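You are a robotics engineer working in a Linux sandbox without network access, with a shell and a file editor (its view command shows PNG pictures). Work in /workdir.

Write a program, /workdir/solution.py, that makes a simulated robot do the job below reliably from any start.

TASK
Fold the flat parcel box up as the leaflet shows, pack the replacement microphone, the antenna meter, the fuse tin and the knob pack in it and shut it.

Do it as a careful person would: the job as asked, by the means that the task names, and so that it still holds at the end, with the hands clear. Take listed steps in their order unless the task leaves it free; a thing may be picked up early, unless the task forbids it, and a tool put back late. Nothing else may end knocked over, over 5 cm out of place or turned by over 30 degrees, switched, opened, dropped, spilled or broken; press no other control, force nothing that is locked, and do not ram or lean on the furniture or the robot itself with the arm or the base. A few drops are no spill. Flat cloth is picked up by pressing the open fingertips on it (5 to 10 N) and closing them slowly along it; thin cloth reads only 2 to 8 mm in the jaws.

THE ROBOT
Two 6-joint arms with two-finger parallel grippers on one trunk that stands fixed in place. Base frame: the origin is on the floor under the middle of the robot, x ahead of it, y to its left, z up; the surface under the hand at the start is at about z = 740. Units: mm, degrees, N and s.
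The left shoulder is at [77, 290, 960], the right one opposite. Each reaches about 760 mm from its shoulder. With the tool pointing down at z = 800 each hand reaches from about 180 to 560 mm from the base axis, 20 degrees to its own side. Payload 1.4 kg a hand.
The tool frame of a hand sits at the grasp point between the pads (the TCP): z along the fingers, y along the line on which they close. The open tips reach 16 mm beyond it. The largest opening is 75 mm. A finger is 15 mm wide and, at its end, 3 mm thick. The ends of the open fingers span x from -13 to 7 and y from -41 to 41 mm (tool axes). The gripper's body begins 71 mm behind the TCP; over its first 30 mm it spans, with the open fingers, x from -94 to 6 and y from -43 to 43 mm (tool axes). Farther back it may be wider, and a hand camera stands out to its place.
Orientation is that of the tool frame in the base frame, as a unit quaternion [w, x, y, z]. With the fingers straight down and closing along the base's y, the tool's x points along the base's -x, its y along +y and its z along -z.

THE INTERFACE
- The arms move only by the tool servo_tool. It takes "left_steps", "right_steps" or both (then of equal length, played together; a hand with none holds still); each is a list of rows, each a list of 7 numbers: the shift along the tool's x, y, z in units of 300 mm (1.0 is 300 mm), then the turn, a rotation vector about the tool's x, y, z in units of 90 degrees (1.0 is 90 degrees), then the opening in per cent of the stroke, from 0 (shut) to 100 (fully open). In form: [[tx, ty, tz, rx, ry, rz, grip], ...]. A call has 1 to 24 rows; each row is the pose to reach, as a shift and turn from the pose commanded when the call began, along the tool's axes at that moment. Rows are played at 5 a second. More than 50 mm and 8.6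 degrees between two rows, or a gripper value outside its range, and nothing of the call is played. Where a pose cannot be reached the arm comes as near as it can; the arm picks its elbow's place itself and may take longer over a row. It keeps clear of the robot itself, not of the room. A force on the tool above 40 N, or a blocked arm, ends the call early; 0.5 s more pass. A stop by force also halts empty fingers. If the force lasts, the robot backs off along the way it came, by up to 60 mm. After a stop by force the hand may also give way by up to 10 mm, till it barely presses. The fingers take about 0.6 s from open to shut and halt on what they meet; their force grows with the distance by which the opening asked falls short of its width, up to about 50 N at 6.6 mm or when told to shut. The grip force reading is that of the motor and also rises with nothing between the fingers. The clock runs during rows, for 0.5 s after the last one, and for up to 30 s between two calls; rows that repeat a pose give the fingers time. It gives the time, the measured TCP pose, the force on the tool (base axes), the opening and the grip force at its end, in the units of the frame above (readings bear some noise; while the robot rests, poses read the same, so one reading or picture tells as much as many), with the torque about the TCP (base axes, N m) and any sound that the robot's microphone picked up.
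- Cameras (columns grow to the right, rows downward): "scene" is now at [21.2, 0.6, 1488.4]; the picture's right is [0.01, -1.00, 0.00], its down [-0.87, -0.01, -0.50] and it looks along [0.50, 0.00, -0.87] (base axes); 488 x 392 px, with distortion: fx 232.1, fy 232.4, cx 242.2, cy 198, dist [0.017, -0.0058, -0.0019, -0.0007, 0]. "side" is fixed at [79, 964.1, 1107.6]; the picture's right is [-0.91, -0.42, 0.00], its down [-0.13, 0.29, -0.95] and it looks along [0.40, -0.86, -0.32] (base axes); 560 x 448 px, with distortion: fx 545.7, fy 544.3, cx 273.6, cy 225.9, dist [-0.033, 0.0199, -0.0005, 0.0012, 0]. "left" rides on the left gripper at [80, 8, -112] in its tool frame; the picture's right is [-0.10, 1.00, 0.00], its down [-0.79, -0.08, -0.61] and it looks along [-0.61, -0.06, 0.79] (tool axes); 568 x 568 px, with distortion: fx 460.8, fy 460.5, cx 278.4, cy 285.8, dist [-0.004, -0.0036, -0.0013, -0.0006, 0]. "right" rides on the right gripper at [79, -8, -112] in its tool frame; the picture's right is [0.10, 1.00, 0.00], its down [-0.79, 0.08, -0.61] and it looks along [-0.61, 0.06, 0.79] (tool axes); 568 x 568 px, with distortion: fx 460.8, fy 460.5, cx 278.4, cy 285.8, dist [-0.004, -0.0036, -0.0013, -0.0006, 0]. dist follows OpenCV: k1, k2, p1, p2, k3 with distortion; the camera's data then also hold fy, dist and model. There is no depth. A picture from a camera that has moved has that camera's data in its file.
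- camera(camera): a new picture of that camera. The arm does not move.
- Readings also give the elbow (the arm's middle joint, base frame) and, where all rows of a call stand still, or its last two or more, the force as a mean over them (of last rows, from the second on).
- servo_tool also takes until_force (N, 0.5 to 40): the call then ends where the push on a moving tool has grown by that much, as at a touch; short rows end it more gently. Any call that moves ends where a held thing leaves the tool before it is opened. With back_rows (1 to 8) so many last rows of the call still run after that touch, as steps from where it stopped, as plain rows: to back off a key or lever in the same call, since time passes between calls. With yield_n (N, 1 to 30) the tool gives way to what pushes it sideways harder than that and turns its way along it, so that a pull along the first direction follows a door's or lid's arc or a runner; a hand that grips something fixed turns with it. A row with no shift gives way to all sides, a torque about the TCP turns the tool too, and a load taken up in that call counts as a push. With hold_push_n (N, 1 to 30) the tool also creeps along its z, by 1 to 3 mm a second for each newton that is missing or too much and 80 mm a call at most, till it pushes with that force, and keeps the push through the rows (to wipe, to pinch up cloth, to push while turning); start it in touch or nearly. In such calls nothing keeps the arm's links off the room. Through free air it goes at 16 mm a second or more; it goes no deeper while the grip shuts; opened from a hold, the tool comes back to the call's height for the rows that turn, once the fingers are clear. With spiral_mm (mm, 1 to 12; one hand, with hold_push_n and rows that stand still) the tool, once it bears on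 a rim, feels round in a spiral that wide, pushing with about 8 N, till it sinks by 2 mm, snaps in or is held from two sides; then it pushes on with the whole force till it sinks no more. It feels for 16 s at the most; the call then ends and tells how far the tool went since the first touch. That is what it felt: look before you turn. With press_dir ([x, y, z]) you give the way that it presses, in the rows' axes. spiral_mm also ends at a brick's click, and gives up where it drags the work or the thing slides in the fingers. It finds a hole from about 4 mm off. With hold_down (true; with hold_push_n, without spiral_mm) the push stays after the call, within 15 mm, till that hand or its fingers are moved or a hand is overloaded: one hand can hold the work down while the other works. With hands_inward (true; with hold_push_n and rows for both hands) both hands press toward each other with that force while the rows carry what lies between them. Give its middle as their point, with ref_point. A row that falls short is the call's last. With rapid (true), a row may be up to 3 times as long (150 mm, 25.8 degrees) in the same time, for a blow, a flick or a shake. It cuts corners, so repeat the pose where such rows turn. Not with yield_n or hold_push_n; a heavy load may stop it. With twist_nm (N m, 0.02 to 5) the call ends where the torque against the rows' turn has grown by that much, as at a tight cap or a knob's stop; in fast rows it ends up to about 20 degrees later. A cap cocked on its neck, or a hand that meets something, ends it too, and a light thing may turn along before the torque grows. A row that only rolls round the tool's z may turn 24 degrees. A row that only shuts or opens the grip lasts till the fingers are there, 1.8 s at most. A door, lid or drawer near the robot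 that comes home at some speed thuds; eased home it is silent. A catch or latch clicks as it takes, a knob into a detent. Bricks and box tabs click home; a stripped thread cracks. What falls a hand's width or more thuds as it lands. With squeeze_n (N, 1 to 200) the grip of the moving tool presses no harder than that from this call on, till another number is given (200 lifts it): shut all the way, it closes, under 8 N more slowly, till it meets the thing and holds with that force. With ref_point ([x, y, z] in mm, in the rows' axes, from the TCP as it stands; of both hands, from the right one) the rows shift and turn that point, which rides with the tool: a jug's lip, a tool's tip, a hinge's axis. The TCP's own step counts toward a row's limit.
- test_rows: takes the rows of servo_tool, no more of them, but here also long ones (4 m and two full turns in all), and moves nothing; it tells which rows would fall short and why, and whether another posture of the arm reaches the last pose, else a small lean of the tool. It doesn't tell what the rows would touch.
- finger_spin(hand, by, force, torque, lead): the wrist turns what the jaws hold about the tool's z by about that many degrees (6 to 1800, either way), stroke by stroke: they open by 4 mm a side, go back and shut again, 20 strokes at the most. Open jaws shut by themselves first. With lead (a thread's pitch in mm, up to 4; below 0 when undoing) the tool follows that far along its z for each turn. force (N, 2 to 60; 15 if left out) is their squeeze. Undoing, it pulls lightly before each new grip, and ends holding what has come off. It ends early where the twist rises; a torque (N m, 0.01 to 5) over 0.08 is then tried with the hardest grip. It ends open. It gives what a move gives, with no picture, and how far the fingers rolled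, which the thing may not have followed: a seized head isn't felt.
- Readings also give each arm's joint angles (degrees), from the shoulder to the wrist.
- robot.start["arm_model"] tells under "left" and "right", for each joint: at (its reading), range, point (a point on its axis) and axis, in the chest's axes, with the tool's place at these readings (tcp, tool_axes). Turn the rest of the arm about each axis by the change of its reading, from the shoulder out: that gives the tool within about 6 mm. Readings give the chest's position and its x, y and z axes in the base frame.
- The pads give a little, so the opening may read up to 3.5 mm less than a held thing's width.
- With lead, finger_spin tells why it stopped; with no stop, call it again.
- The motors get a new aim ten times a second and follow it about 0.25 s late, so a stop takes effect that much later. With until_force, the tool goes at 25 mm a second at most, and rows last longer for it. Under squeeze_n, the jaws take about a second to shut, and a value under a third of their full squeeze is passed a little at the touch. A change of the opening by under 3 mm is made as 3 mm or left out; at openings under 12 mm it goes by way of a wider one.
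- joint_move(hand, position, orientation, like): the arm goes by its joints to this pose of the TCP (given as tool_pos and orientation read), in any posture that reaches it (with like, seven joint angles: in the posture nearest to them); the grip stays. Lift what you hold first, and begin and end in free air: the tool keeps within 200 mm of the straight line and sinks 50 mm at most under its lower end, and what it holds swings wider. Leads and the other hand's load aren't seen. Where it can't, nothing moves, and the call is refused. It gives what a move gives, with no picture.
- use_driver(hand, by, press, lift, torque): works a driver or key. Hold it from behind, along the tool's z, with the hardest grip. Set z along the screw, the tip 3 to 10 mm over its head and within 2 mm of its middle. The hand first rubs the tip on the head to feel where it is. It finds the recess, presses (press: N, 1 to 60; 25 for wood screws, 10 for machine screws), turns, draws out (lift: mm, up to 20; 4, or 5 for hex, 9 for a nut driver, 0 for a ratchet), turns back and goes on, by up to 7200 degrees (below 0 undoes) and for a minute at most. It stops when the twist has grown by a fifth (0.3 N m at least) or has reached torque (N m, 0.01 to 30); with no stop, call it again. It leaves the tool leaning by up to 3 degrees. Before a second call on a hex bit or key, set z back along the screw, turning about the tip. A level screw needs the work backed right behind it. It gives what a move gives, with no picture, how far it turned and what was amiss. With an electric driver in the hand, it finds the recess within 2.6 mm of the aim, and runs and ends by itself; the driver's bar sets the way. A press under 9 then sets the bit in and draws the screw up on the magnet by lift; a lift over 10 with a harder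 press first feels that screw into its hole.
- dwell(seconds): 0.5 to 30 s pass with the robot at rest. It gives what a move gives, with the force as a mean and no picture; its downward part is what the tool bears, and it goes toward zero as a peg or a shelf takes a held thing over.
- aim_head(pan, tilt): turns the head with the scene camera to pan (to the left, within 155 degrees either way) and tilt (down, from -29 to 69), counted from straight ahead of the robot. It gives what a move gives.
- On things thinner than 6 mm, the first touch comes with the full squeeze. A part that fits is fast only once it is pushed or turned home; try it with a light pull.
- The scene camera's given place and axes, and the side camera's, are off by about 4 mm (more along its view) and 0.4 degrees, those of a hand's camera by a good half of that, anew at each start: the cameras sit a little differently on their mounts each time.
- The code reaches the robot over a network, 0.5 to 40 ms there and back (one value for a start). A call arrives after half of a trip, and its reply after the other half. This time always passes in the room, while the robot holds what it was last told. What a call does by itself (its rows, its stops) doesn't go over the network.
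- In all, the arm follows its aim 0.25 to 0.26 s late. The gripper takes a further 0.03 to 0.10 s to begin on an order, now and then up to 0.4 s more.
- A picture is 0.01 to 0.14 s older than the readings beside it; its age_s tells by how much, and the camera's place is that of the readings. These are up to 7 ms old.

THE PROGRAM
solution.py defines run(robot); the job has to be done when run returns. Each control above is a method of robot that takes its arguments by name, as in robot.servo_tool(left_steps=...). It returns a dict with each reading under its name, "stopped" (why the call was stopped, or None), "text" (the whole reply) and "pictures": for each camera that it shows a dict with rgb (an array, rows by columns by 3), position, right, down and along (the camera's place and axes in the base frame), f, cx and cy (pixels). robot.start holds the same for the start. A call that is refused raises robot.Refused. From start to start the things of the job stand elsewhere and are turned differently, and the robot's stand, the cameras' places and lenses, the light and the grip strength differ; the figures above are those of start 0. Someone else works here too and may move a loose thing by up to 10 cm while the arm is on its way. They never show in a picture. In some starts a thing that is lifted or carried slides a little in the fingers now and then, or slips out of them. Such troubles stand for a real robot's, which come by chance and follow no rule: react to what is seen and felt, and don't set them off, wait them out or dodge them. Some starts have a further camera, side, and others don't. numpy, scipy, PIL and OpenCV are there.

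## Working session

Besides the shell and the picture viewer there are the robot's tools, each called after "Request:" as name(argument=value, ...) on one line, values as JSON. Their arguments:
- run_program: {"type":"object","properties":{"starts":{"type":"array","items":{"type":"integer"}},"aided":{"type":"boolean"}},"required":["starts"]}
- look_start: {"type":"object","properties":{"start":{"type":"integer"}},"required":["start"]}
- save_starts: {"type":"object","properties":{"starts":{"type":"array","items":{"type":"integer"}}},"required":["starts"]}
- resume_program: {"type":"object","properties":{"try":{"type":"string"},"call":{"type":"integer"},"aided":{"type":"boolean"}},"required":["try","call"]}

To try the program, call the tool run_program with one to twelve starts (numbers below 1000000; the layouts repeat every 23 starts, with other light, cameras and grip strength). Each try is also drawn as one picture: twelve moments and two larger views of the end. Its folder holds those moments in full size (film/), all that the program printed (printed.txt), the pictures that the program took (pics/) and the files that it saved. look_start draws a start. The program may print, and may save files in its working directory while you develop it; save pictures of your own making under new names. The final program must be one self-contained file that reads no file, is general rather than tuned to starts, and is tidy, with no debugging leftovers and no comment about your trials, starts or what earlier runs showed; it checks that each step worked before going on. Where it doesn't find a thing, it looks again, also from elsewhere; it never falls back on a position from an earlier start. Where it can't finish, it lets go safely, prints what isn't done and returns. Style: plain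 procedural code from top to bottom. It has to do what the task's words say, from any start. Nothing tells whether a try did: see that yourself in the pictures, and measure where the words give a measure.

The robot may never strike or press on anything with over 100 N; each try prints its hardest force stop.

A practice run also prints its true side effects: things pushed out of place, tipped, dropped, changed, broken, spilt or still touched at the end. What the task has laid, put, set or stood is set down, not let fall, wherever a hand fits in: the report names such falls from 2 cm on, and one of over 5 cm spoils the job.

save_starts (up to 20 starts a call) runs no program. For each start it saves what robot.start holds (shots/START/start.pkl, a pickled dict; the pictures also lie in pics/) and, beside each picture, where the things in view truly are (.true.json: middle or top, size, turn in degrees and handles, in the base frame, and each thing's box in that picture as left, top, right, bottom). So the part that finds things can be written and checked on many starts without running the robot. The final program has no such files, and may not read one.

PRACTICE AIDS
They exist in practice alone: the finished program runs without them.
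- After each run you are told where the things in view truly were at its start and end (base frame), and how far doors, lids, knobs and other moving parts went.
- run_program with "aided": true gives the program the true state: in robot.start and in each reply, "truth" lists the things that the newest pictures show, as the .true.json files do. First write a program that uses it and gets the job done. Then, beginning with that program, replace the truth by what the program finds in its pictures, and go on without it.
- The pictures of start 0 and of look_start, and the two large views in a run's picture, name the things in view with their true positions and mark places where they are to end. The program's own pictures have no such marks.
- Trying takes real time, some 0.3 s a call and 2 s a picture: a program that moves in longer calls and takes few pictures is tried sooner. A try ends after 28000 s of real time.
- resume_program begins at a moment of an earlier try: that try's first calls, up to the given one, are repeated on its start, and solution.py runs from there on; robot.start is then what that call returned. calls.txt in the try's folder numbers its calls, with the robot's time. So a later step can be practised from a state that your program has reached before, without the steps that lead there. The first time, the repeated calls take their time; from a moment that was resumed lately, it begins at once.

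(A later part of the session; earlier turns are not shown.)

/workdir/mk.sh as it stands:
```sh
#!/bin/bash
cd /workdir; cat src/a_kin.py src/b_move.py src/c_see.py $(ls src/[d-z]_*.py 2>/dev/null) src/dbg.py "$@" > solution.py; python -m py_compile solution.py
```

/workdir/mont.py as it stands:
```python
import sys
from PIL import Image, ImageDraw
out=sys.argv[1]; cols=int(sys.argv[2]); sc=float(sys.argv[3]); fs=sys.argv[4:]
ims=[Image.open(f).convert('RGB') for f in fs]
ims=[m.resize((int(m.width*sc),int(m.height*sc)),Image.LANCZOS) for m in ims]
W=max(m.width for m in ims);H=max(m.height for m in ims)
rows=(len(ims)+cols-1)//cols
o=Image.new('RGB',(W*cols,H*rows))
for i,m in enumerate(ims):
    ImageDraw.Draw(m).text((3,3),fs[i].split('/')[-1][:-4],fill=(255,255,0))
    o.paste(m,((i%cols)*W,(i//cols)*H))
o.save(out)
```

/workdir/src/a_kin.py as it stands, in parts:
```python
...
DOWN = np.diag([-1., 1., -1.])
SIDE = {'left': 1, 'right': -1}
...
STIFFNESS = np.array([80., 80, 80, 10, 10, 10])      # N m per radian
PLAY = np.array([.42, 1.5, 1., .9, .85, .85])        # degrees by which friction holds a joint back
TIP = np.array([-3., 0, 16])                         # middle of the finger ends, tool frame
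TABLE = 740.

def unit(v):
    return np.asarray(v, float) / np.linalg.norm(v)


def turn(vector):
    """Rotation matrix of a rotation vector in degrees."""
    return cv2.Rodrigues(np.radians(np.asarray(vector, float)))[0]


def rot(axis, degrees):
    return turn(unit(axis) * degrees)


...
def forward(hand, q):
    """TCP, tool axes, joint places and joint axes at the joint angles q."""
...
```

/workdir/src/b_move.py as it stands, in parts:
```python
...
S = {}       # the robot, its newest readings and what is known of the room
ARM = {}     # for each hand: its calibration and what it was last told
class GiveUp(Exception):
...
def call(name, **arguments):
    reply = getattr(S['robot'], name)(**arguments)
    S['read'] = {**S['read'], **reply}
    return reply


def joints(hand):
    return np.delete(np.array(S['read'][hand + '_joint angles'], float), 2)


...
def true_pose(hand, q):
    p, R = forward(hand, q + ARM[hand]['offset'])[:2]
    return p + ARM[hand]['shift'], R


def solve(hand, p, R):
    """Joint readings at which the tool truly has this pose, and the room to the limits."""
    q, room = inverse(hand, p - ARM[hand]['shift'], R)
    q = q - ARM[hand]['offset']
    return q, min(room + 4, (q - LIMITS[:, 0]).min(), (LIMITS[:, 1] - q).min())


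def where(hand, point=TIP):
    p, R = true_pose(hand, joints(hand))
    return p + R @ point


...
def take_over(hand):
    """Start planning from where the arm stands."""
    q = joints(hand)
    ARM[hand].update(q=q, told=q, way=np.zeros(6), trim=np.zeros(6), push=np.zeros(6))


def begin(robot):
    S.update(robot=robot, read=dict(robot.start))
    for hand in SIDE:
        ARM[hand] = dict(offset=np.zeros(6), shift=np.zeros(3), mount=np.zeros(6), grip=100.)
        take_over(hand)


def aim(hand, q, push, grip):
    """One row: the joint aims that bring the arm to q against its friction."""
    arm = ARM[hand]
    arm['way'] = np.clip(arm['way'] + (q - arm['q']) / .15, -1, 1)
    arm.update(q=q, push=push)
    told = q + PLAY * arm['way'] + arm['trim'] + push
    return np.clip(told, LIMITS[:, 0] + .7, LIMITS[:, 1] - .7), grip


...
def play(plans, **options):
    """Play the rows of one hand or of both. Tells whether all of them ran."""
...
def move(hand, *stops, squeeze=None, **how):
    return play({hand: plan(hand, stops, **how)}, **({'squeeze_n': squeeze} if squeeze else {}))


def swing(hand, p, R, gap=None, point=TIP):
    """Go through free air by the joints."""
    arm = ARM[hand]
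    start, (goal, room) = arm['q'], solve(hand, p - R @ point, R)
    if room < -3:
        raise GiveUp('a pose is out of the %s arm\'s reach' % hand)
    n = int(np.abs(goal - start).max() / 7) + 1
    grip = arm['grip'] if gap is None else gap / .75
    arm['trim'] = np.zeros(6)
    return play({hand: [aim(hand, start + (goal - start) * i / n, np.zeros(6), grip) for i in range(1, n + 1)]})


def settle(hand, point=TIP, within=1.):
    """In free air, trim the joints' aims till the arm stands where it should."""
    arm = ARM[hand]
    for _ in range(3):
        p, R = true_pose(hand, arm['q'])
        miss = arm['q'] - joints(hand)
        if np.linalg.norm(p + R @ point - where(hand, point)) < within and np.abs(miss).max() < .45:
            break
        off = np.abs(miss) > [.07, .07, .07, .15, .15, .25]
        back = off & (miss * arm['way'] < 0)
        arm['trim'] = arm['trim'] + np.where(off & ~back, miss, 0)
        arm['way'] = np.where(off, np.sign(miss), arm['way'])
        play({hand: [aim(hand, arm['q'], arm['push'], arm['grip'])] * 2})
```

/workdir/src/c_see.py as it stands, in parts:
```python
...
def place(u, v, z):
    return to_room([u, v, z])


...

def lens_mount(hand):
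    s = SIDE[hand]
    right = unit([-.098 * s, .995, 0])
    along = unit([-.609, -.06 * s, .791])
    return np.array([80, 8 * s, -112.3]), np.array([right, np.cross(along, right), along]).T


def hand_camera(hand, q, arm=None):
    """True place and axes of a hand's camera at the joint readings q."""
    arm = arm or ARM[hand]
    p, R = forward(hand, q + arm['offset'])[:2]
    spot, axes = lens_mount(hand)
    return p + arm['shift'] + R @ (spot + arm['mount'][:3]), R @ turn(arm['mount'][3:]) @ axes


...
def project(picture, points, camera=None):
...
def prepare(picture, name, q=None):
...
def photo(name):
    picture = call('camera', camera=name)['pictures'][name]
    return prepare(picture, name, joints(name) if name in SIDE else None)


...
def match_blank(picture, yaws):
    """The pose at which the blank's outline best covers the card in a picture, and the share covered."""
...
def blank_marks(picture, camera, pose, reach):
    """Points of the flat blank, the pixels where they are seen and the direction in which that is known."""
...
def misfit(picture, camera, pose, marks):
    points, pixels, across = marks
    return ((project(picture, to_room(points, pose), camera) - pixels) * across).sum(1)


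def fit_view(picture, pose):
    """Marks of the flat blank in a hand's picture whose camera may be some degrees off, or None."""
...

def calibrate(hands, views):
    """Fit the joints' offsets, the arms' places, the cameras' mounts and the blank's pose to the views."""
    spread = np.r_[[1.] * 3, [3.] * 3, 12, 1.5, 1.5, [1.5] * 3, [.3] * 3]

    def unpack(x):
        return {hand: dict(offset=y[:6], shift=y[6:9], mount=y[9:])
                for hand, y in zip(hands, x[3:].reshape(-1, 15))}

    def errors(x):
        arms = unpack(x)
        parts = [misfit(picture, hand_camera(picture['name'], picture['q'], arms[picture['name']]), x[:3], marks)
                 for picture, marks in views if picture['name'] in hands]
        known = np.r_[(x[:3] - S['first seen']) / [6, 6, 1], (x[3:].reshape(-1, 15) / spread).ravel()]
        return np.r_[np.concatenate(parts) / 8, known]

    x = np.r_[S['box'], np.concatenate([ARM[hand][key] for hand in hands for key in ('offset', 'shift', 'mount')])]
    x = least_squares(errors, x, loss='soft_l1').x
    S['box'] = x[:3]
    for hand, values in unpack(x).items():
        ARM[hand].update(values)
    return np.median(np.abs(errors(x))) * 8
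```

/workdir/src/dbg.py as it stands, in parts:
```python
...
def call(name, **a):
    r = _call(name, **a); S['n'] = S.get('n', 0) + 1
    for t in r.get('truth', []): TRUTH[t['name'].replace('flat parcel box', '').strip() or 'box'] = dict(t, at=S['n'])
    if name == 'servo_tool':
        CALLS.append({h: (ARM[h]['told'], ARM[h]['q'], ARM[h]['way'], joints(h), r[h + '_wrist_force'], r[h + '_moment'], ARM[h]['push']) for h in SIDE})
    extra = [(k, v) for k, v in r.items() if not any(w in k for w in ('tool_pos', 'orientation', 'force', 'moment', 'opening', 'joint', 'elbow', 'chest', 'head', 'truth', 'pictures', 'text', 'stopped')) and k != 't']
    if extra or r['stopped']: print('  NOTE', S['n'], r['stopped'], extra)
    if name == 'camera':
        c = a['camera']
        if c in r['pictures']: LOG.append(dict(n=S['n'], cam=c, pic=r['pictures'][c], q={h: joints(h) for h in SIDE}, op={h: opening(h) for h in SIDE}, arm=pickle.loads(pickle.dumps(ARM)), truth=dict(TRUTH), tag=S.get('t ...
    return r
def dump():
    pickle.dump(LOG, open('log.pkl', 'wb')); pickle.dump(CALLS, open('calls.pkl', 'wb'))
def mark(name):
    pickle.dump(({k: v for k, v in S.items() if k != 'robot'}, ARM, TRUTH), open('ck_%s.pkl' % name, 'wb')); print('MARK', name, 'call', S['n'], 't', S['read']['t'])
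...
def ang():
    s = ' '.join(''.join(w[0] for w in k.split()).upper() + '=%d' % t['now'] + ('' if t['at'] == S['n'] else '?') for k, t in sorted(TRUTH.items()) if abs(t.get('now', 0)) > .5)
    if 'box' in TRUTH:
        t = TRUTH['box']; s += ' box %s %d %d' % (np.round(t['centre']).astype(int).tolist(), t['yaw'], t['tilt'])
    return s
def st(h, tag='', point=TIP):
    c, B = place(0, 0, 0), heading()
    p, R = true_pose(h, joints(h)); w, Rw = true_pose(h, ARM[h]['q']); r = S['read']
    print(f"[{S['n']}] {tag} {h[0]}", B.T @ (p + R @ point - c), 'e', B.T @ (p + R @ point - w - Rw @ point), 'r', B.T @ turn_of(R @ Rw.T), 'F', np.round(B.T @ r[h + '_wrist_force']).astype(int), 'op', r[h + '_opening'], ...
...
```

```bash
cd /workdir && sed -i "s/'pictures', 'text', 'stopped'))/'pictures', 'text', 'stopped', 'taken'))/" src/dbg.py && python mont.py v/a.png 3 1.0 runs/014_start7/pics/0[1-4]*_right.png; python - <<'E'
exec(open('src/a_kin.py').read())
import pickle
np.set_printoptions(precision=2,suppress=True,linewidth=200)
C=pickle.load(open('runs/014_start7/calls.pkl','rb'))
A=[];B=[]
for c in C:
    for h in SIDE:
        told,q,way,m,F,M,push=c[h]
        p,R,P,ax=forward(h,m)
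        tau=(np.cross(p-P,F)*ax).sum(1)/1000+ax@M
        A.append(np.radians(told-m));B.append(tau)
        if h=='left': print('told-m',told-m,'way',way,'miss',q-m,'tau',tau)
A=np.array(A);B=np.array(B)
for j in range(6): print(j,np.polyfit(A[:,j],B[:,j],1))
E
```

```text
told-m [ 0.   0.   0.   0.  -0.1  0. ] way [0. 0. 0. 0. 0. 0.] miss [ 0.   0.   0.   0.  -0.1  0. ] tau [-0.28  0.14 -0.01 -0.12  0.16 -0.03]
told-m [ 0.   0.   0.   0.  -0.1  0. ] way [0. 0. 0. 0. 0. 0.] miss [ 0.   0.   0.   0.  -0.1  0. ] tau [ 0.18 -0.08 -0.06  0.04 -0.06 -0.02]
told-m [ 0.   0.   0.   0.  -0.1  0. ] way [0. 0. 0. 0. 0. 0.] miss [ 0.   0.   0.   0.  -0.1  0. ] tau [-0.25  0.16 -0.09 -0.22  0.13 -0.01]
told-m [ 0.   0.   0.   0.  -0.1  0. ] way [0. 0. 0. 0. 0. 0.] miss [ 0.   0.   0.   0.  -0.1  0. ] tau [-0.1  -0.14 -0.09  0.04 -0.01 -0.01]
told-m [-0.4   1.19  0.5  -1.53 -0.84 -1.35] way [-1.  1.  1. -1. -1. -1.] miss [ 0.02 -0.31 -0.5  -0.63  0.01 -0.5 ] tau [ 0.31 -0.05  0.2   0.28 -0.19  0.08]
told-m [-0.3   1.09  0.5  -0.83 -0.64 -0.45] way [-1.  1.  1. -1. -1. -1.] miss [ 0.12 -0.41 -0.5   0.07  0.21  0.4 ] tau [ 0.35 -0.33  0.    0.25 -0.16  0.07]
told-m [ 0.24 -1.81 -0.9  -0.73  0.86  0.75] way [ 1. -1. -1. -1.  1.  1.] miss [-0.18 -0.31  0.1   0.17  0.01 -0.1 ] tau [-0.37  0.77  0.13 -0.36  0.19 -0.07]
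told-m [-0.3  -1.92  1.    0.67  0.46  0.55] way [-1. -1.  1.  1.  1.  1.] miss [ 0.12 -0.11 -0.   -0.23 -0.39 -0.3 ] tau [ 0.09 -0.4  -1.64 -1.34 -0.09  0.08]
told-m [ 0.24 -1.83  0.9  -1.03 -0.64 -0.65] way [ 1. -1.  1. -1. -1. -1.] miss [-0.18  0.09 -0.1  -0.13  0.21  0.2 ] tau [-0.19 -0.67 -1.74 -1.19  0.03  0.09]
told-m [ 0.24 -1.41  0.8  -1.03 -0.64 -0.55] way [ 1. -1.  1. -1. -1. -1.] miss [-0.18  0.09 -0.2  -0.13  0.21  0.3 ] tau [-0.16 -0.17 -0.76 -0.61  0.12 -0.  ]
told-m [ 0.24 -1.31  0.8  -0.93 -0.64 -0.55] way [ 1. -1.  1. -1. -1. -1.] miss [-0.18  0.19 -0.2  -0.03  0.21  0.3 ] tau [-0.11 -0.34 -1.06 -0.77  0.06  0.06]
told-m [-0.3   1.49 -1.   -0.63  0.46  0.85] way [-1.  1. -1. -1.  1.  1.] miss [ 0.12 -0.01 -0.    0.27 -0.39 -0.  ] tau [-0.09  0.28  0.96  0.77 -0.   -0.12]
told-m [ 0.24  1.09 -1.    0.87 -0.74  0.65] way [ 1.  1. -1.  1. -1.  1.] miss [-0.18 -0.41 -0.   -0.03  0.11 -0.2 ] tau [ 0.02  0.31  1.41  1.13  0.1  -0.11]
told-m [-0.3  -1.81 -1.    0.67 -0.64  0.45] way [-1. -1. -1.  1. -1.  1.] miss [ 0.12 -0.31 -0.   -0.23  0.21 -0.4 ] tau [-0.11  0.56  0.43  0.    0.13 -0.09]
told-m [-0.26 -1.63  0.8  -0.81 -0.54  1.79] way [-1. -1.  1. -1. -1.  1.] miss [ 0.16 -0.13 -0.2   0.09  0.31  0.94] tau [ 0.17 -0.35 -1.52 -1.11 -0.16  0.17]
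told-m [-0.16 -1.33  0.2  -0.31 -0.54  0.69] way [-1. -1.  1. -1. -1.  1.] miss [ 0.26  0.17 -0.8   0.59  0.31 -0.16] tau [-0.05 -0.27 -0.92 -0.64 -0.01  0.06]
told-m [ 0.28  1.17 -1.2   0.89  0.66  0.69] way [ 1.  1. -1.  1.  1.  1.] miss [-0.14 -0.33 -0.2  -0.01 -0.19 -0.16] tau [-0.04  0.42  1.43  0.95  0.14 -0.2 ]
told-m [-0.16 -1.53 -1.2   0.79 -0.74  0.59] way [-1. -1. -1.  1. -1.  1.] miss [ 0.26 -0.03 -0.   -0.11  0.11 -0.26] tau [ 0.2   0.75  0.53 -0.01  0.08 -0.05]
told-m [ 0.38 -1.43 -1.    0.59 -0.74 -0.81] way [ 1. -1. -1.  1. -1. -1.] miss [-0.04  0.07  0.2  -0.31  0.11  0.04] tau [-0.21  0.69  0.35 -0.11  0.18  0.06]
told-m [ 0.28 -1.43 -0.7   0.59 -0.74 -0.71] way [ 1. -1. -1.  1. -1. -1.] miss [-0.14  0.07  0.3  -0.31  0.11  0.14] tau [-0.22  0.17 -0.15 -0.25  0.14  0.1 ]
told-m [ 0.28 -1.43 -0.7   0.59 -0.74 -0.71] way [ 1. -1. -1.  1. -1. -1.] miss [-0.14  0.07  0.3  -0.31  0.11  0.14] tau [-0.23  0.3   0.11 -0.14  0.14  0.05]
told-m [-0.26  1.27  0.4  -0.51 -0.54 -0.61] way [-1.  1.  1. -1. -1. -1.] miss [ 0.16 -0.23 -0.6   0.39  0.31  0.24] tau [ 0.19 -0.28  0.01  0.23 -0.15  0.03]
told-m [ 0.28 -1.63 -0.7   0.69  0.56 -0.61] way [ 1. -1. -1.  1.  1. -1.] miss [-0.14 -0.13  0.3  -0.21 -0.29  0.24] tau [-0.21  0.38  0.2  -0.08  0.11  0.04]
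told-m [ 0.28 -1.63 -0.6   0.59  0.46 -0.31] way [ 1. -1. -1.  1.  1. -1.] miss [-0.14 -0.13  0.4  -0.31 -0.39  0.54] tau [ 0.23  0.1  -0.35 -0.36 -0.16  0.05]
told-m [ 0.28 -1.63 -0.6   0.59  0.46 -0.31] way [ 1. -1. -1.  1.  1. -1.] miss [-0.14 -0.13  0.4  -0.31 -0.39  0.54] tau [ 0.05  0.42 -0.15 -0.39 -0.02  0.08]
told-m [-0.26 -1.66  1.1  -1.11 -0.64  0.79] way [-1. -1.  1. -1. -1.  1.] miss [ 0.16 -0.03  0.1  -0.21  0.21 -0.06] tau [ 0.03 -0.33 -1.37 -0.97 -0.02  0.11]
told-m [ 0.44  0.76 -0.59  0.49 -0.44 -1.55] way [ 1.  1. -1.  1. -1. -1.] miss [  2.7    1.02  -2.33   0.57   0.41 -41.22] tau [-0.09  0.64  1.35  0.76  0.    0.07]
told-m [ 0.42  1.12 -0.93  0.77 -0.44 -2.37] way [ 1.  1. -1.  1. -1. -1.] miss [-0.   -0.38  0.07 -0.13  0.41 -1.52] tau [-0.18  0.12  1.08  0.9   0.1   0.17]
told-m [ 0.42  1.12 -0.93  0.77 -0.54 -0.77] way [ 1.  1. -1.  1. -1. -1.] miss [-0.   -0.38  0.07 -0.13  0.31  0.08] tau [-0.33  0.35  1.06  0.75  0.08  0.17]
told-m [ 0.42 -1.78 -0.93  0.47  0.96 -0.77] way [ 1. -1. -1.  1.  1. -1.] miss [-0.   -0.28  0.07 -0.43  0.11  0.08] tau [ 0.16  1.08  0.74 -0.09 -0.24  0.02]
told-m [ 0.42 -1.76 -0.83 -1.03  0.66 -0.77] way [ 1. -1. -1. -1.  1. -1.] miss [-0.    0.02  0.17 -0.13 -0.19  0.08] tau [-0.42  0.44  0.33  0.05  0.14 -0.02]
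told-m [ 0.42 -1.66  0.67 -0.83 -0.74 -0.67] way [ 1. -1.  1. -1. -1. -1.] miss [-0.    0.12 -0.33  0.07  0.11  0.18] tau [-0.06 -0.41 -1.22 -0.84  0.11 -0.12]
0 [-46.58   0.14]
1 [-1.97  0.13]
2 [-50.87  -0.24]
3 [21.65  0.01]
4 [-7.5  -0.04]
5 [-0.98  0.04]
```

View /workdir/v/a.png

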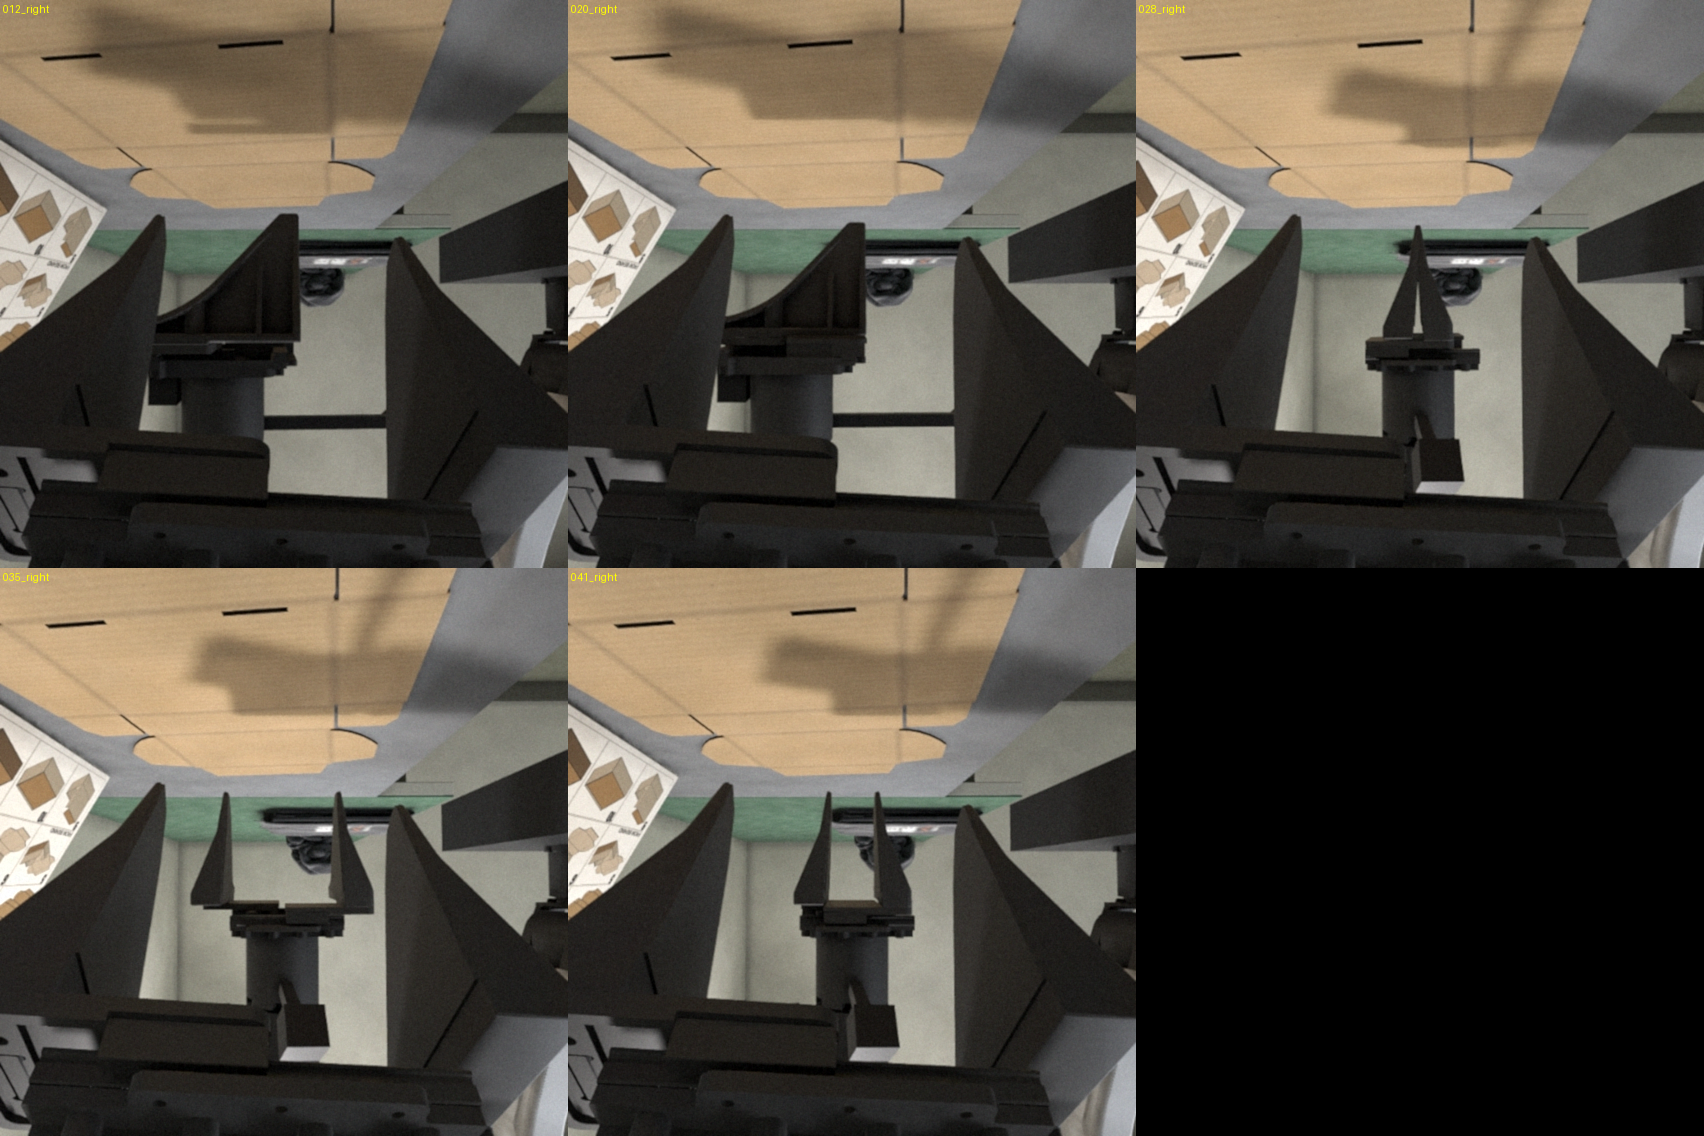

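```bash
cd /workdir && cat > lib.py <<'E'
import glob
exec(''.join(open(f).read() for f in sorted(glob.glob('/workdir/src/[a-z]_*.py'))))
import pickle,json,time,sys
from PIL import Image
np.set_printoptions(precision=2,suppress=True,linewidth=200)
def load(l):
    ARM.update(l['arm']); S['box']=l['box']
    return prepare(l['pic'],l['cam'],l['q'].get(l['cam']))
E
cat > t4.py <<'E'
exec(open('lib.py').read())
L=[l for l in pickle.load(open('runs/014_start7/log.pkl','rb')) if l['cam']=='right']
ims=[]
for i,ax,off in ((1,0,0),(2,1,0),(3,1,0)):
    l=L[i];p=load(l);P,R=true_pose('left',l['q']['left'])
    a,z=np.meshgrid(np.arange(-110,110,.35),np.arange(-160,30,.35))
    T=np.zeros(a.shape+(3,));T[...,ax]=a;T[...,2]=z
    m=project(p,T@R.T+P).astype(np.float32);o=cv2.remap(p['rgb'],m[...,0],m[...,1],cv2.INTER_CUBIC)
    o=(255*(o/255.)**.55).astype(np.uint8)
    for k in range(-100,101,20): cv2.line(o,(int((k+110)/.35),0),(int((k+110)/.35),999),(255,0,0) if k==0 else (0,160,255),1); cv2.putText(o,str(k),(int((k+110)/.35),535),0,.4,(0,0,0))
    for k in (16,0,-20,-40,-60,-80,-100,-120,-140): cv2.line(o,(0,int((k+160)/.35)),(999,int((k+160)/.35)),(0,160,255),1);cv2.putText(o,str(k),(0,int((k+160)/.35)),0,.4,(255,255,0))
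    ims.append(o)
Image.fromarray(np.hstack(ims)).save('v/a.png')
E
python t4.py
```

```text
(no output)
```

View /workdir/v/a.png

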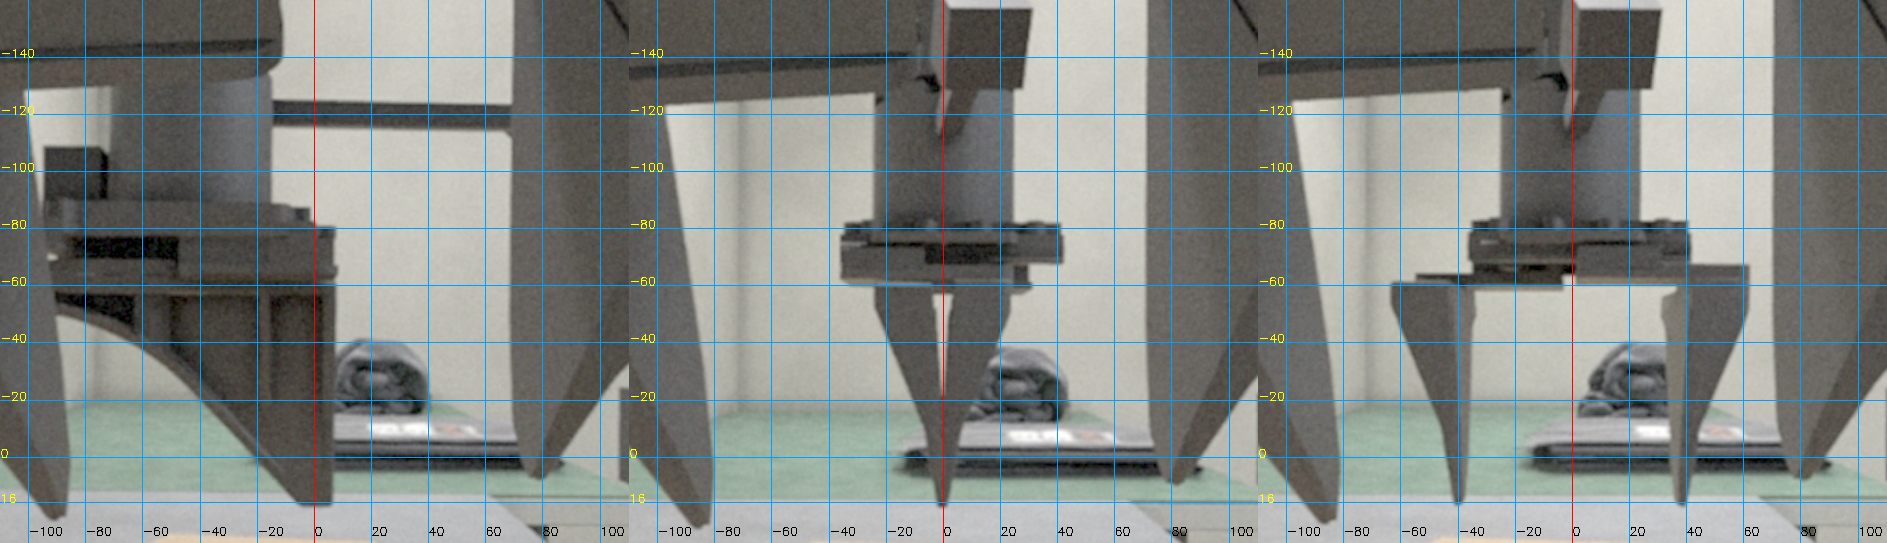

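```bash
cd /workdir && python - <<'E'
import re
a=open('src/a_kin.py').read()
a=a.replace("""PLAY = np.array([.42, 1.5, 1., .9, .85, .85])        # degrees by which friction holds a joint back
TIP = np.array([-3., 0, 16])                         # middle of the finger ends, tool frame
""","""FRICTION = np.array([.45, 1.3, .8, .75, .7, .8])     # degrees by which a joint trails its aim
BACKLASH = np.array([.17, 0, 0, .05, .1, .16])
TIP = np.array([.5, 0, 16])                          # middle of the finger ends, tool frame
HULL = np.array([[x, y * s, z] for s in (-1, 1) for x, y, z in
                 [(0, 41, 16), (-94, 62, -52), (7, 62, -52), (98, 26, -100), (-94, 43, -110)]], float)
""")
open('src/a_kin.py','w').write(a)
b=open('src/b_move.py').read()
b=b.replace("""def joints(hand):
    return np.delete(np.array(S['read'][hand + '_joint angles'], float), 2)
""","""def motors(hand):
    return np.delete(np.array(S['read'][hand + '_joint angles'], float), 2)


def joints(hand):
    return motors(hand) - BACKLASH * np.clip((ARM[hand]['told'] - motors(hand)) / .2, -1, 1)
""")
b=b.replace("""    q = joints(hand)
    ARM[hand].update(q=q, told=q, way=np.zeros(6), trim=np.zeros(6), push=np.zeros(6))""","""    q = motors(hand)
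    ARM[hand].update(q=q, told=q, way=np.zeros(6), push=np.zeros(6))""")
b=b.replace("mount=np.zeros(6), grip=100.)","mount=np.zeros(6), grip=100.,\n                         lead=FRICTION.copy(), sag=np.zeros(6))")
b=b.replace("told = q + PLAY * arm['way'] + arm['trim'] + push","told = q + arm['lead'] * arm['way'] + arm['sag'] + push")
b=b.replace("    arm['trim'] = np.zeros(6)\n","")
i=b.index('def settle')
b=b[:i]+'''def settle(hand, point=TIP, within=1.):
    """In free air, learn the joints' friction and sag till the arm stands where it should."""
    arm = ARM[hand]
    play({hand: [aim(hand, arm['q'], arm['push'], arm['grip'])]})
    for _ in range(4):
        p, R = true_pose(hand, arm['q'])
        miss = arm['q'] - joints(hand)
        if np.linalg.norm(p + R @ point - where(hand, point)) < within and np.abs(miss).max() < .45:
            break
        off = np.abs(miss) > [.09, .09, .09, .17, .17, .25]
        lesson = np.clip(miss, -.6, .6) * (np.abs(arm['way']) > .9) * off
        arm['lead'] = np.clip(arm['lead'] + lesson * arm['way'] / 2, .3 * FRICTION, 2 * FRICTION)
        arm['sag'] = np.clip(arm['sag'] + lesson / 2, -1.5, 1.5)
        arm['way'] = np.where(off, np.sign(miss), arm['way'])
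        play({hand: [aim(hand, arm['q'], arm['push'], arm['grip'])] * 2})

'''
open('src/b_move.py','w').write(b)
c=open('src/c_see.py').read()
c=c.replace('''        known = np.r_[(x[:3]''','''        parts += [8 * (project(picture, NAILS, hand_mount(hand, arms[hand]['mount'])) - seen).ravel()
                  for hand, picture, seen in nails]
        known = np.r_[(x[:3]''')
c=c.replace('''    def unpack(x):''','''    nails = [find_nails(hand, [picture for picture, marks in views if picture['name'] == hand]) for hand in hands]
    nails = [found for found in nails if found]

    def unpack(x):''')
c=c.replace('''def lens_mount(hand):
    s = SIDE[hand]
    right = unit([-.098 * s, .995, 0])
    along = unit([-.609, -.06 * s, .791])
    return np.array([80, 8 * s, -112.3]), np.array([right, np.cross(along, right), along]).T
''','''NAILS = np.array([[6.5, -39.5, 16], [6.5, 39.5, 16]])      # the open fingers' corners that the camera sees


def hand_mount(hand, error):
    s = SIDE[hand]
    right = unit([-.098 * s, .995, 0])
    along = unit([-.609, -.06 * s, .791])
    return error[:3] + [80, 8 * s, -112.3], turn(error[3:]) @ np.array([right, np.cross(along, right), along]).T
''')
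c=c.replace('''    spot, axes = lens_mount(hand)
    return p + arm['shift'] + R @ (spot + arm['mount'][:3]), R @ turn(arm['mount'][3:]) @ axes''','''    spot, axes = hand_mount(hand, arm['mount'])
    return p + arm['shift'] + R @ spot, R @ axes''')
c=c.replace('''def calibrate(''','''def find_nails(hand, pictures):
    """The pixels of the open fingers' corners, from several pictures with changing background."""
    if len(pictures) < 4:
        return None
    light = np.percentile([picture['smooth'].mean(-1) for picture in pictures], 70, axis=0)
    seen = []
    for x, y in project(pictures[0], NAILS, hand_mount(hand, np.zeros(6))).astype(int):
        patch = cv2.resize(light[y - 30:y + 40, x - 30:x + 30], None, fx=4, fy=4, interpolation=cv2.INTER_CUBIC)
        dark, bright = np.percentile(patch, 5), np.median(patch[:20])
        rows, columns = np.nonzero(patch < (dark + bright) / 2)
        if bright < 2 * dark or rows.min() < 8:
            return None
        top = rows <= rows.min() + 10
        seen.append([x - 30.4 + columns[top].mean() / 4, y - 30.4 + rows.min() / 4])
    return hand, pictures[0], np.array(seen)


def calibrate(''')
open('src/c_see.py','w').write(c)
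E
cat > src/d_survey.py <<'E'

# ---------------------------------------------------------------- looking round

def leaning(hand, p, spin=0., pitch=0., roll=0.):
    """Tool axes at p: pointing down, pitched away from the shoulder, rolled and spun about the fingers."""
    azimuth = np.degrees(np.arctan2(p[1] - 300 * SIDE[hand], p[0] - 60))
    return rot(Z, azimuth) @ rot(Y, -pitch) @ rot(X, roll) @ rot(Z, spin) @ DOWN


def park(hand):
    p = np.array([250., 470 * SIDE[hand], 920])
    swing(hand, p, leaning(hand, p), 75)


def viewpoint(hand, target, spin, pitch, roll, distance, clearance):
    """A reachable tool pose, clear of the table and the robot, from which the hand's camera sees the target."""
    for more in (0, 10, 20, 30, 40, -10):
        R = leaning(hand, target, spin, pitch + more, roll)
        for back in range(distance, distance + 130, 20):
            p = target - R @ (unit([-.42, 0, .91]) * back + [80, 0, -112])
            hull = HULL @ R.T + p
            clear = hull[:, 2].min() > TABLE + clearance and ((hull[:, 0] > 190) | (hull[:, 2] > 930)).all()
            if clear and solve(hand, p, R)[1] > 6:
                return p + R @ TIP, R
    return None


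def go_over(hand, p, R, gap=None, height=60):
    """Swing to a pose in free air, first rising as far as is needed to keep that height on the way."""
    for _ in range(8):
        start, goal = ARM[hand]['q'], solve(hand, p - R @ TIP, R)[0]
        poses = [true_pose(hand, start + (goal - start) * share) for share in np.linspace(0, 1, 9)]
        lows = [(HULL @ axes.T + at)[:, 2].min() for at, axes in poses]
        if min(lows) > min(TABLE + height, lows[-1] - 5):
            break
        at, axes = poses[0]
        if solve(hand, at + 25 * Z, axes)[1] < 1:
            break
        move(hand, (at + axes @ TIP + 25 * Z, axes))
    return swing(hand, p, R, gap)


def find_blank():
    for pan in (15, 35, -5):
        call('aim_head', pan=pan, tilt=62)
        picture = photo('scene')
        pose, share = match_blank(picture, range(-90, 91, 3))
        if share > .5:
            for reach in (4, 3, 2):
                marks = blank_marks(picture, picture['camera'], pose, reach)
                pose = least_squares(lambda x: misfit(picture, picture['camera'], x, marks), pose,
                                     loss='cauchy', f_scale=.4).x
            S['box'] = S['first seen'] = pose
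            return picture
    raise GiveUp('the flat box was not found')


VIEWS = {       # place looked at (u, v), then spin, pitch and roll of the hand
    'left': [(-40, 130, 0, 0, 0), (30, 140, -80, 0, 0), (-60, -70, -80, -20, 0), (40, -110, 0, 20, -25),
             (-40, -110, 80, 0, 0), (40, 110, 80, 35, 0), (40, 120, 0, 15, 25), (0, -120, 0, 0, 0),
             (0, 200, 40, 10, 0), (-20, -100, -40, 10, 0)],
    'right': [(0, -140, 0, 0, 0), (-40, -120, 75, 20, 0), (0, -90, 0, 45, 20), (30, -120, -75, 20, 0),
              (0, -120, 0, 25, -25), (-30, -110, 40, 45, -15), (-20, -130, -40, 10, 0), (0, -100, -30, 40, 0),
              (20, -130, 30, 15, 15)],
}


def learn_arms():
    """The readings are some degrees off: find the true joint angles from pictures of the flat blank."""
    views, done = [], []
    for hand in SIDE:
        count = 0
        for u, v, *angles in VIEWS[hand]:
            pose = viewpoint(hand, place(u, v, 0), *angles, 250, 60)
            if pose is None or count == 7:
                continue
            go_over(hand, *pose, 75)
            settle(hand, within=3)
            picture = photo(hand)
            marks = fit_view(picture, S['box'])
            if marks:
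                views.append((picture, marks))
                count += 1
                error = calibrate(done + [hand], views)
        if count < 4 or error > 2:
            raise GiveUp('the %s arm could not be calibrated' % hand)
        print(hand, count, error)
        done.append(hand)
        park(hand)

E
cat > dev/x2.py <<'E'
def run(robot):
    begin(robot); S['n'] = 0
    for h in SIDE: park(h)
    find_blank(); print(S['box'], ang())
    learn_arms(); photo('scene')
    np.set_printoptions(precision=2)
    print(S['box'], ang())
    for h in SIDE: print(h, *[ARM[h][k] for k in ('offset', 'shift', 'mount', 'lead', 'sag')])
    np.set_printoptions(precision=1)
    mark('cal'); dump()
    for h, spots in (('left', [(-60, 0, -90, 0), (40, 0, 90, 10), (0, 180, 0, 0)]), ('right', [(0, -170, 0, 30)])):
        for u, v, spin, pitch in spots:
            R = leaning(h, place(u, v, 0), spin, pitch)
            go_over(h, place(u, v, 50), R, 0); move(h, (place(u, v, 14), R)); settle(h); st(h)
            move(h, (place(u, v, 2), R), step=3); move(h, (None, None), force=(0, 0, -6), rest=2); st(h)
            move(h, (place(u, v, 60), R))
        park(h)
    dump()
E
./mk.sh dev/x2.py
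```

```text
(no output)
```

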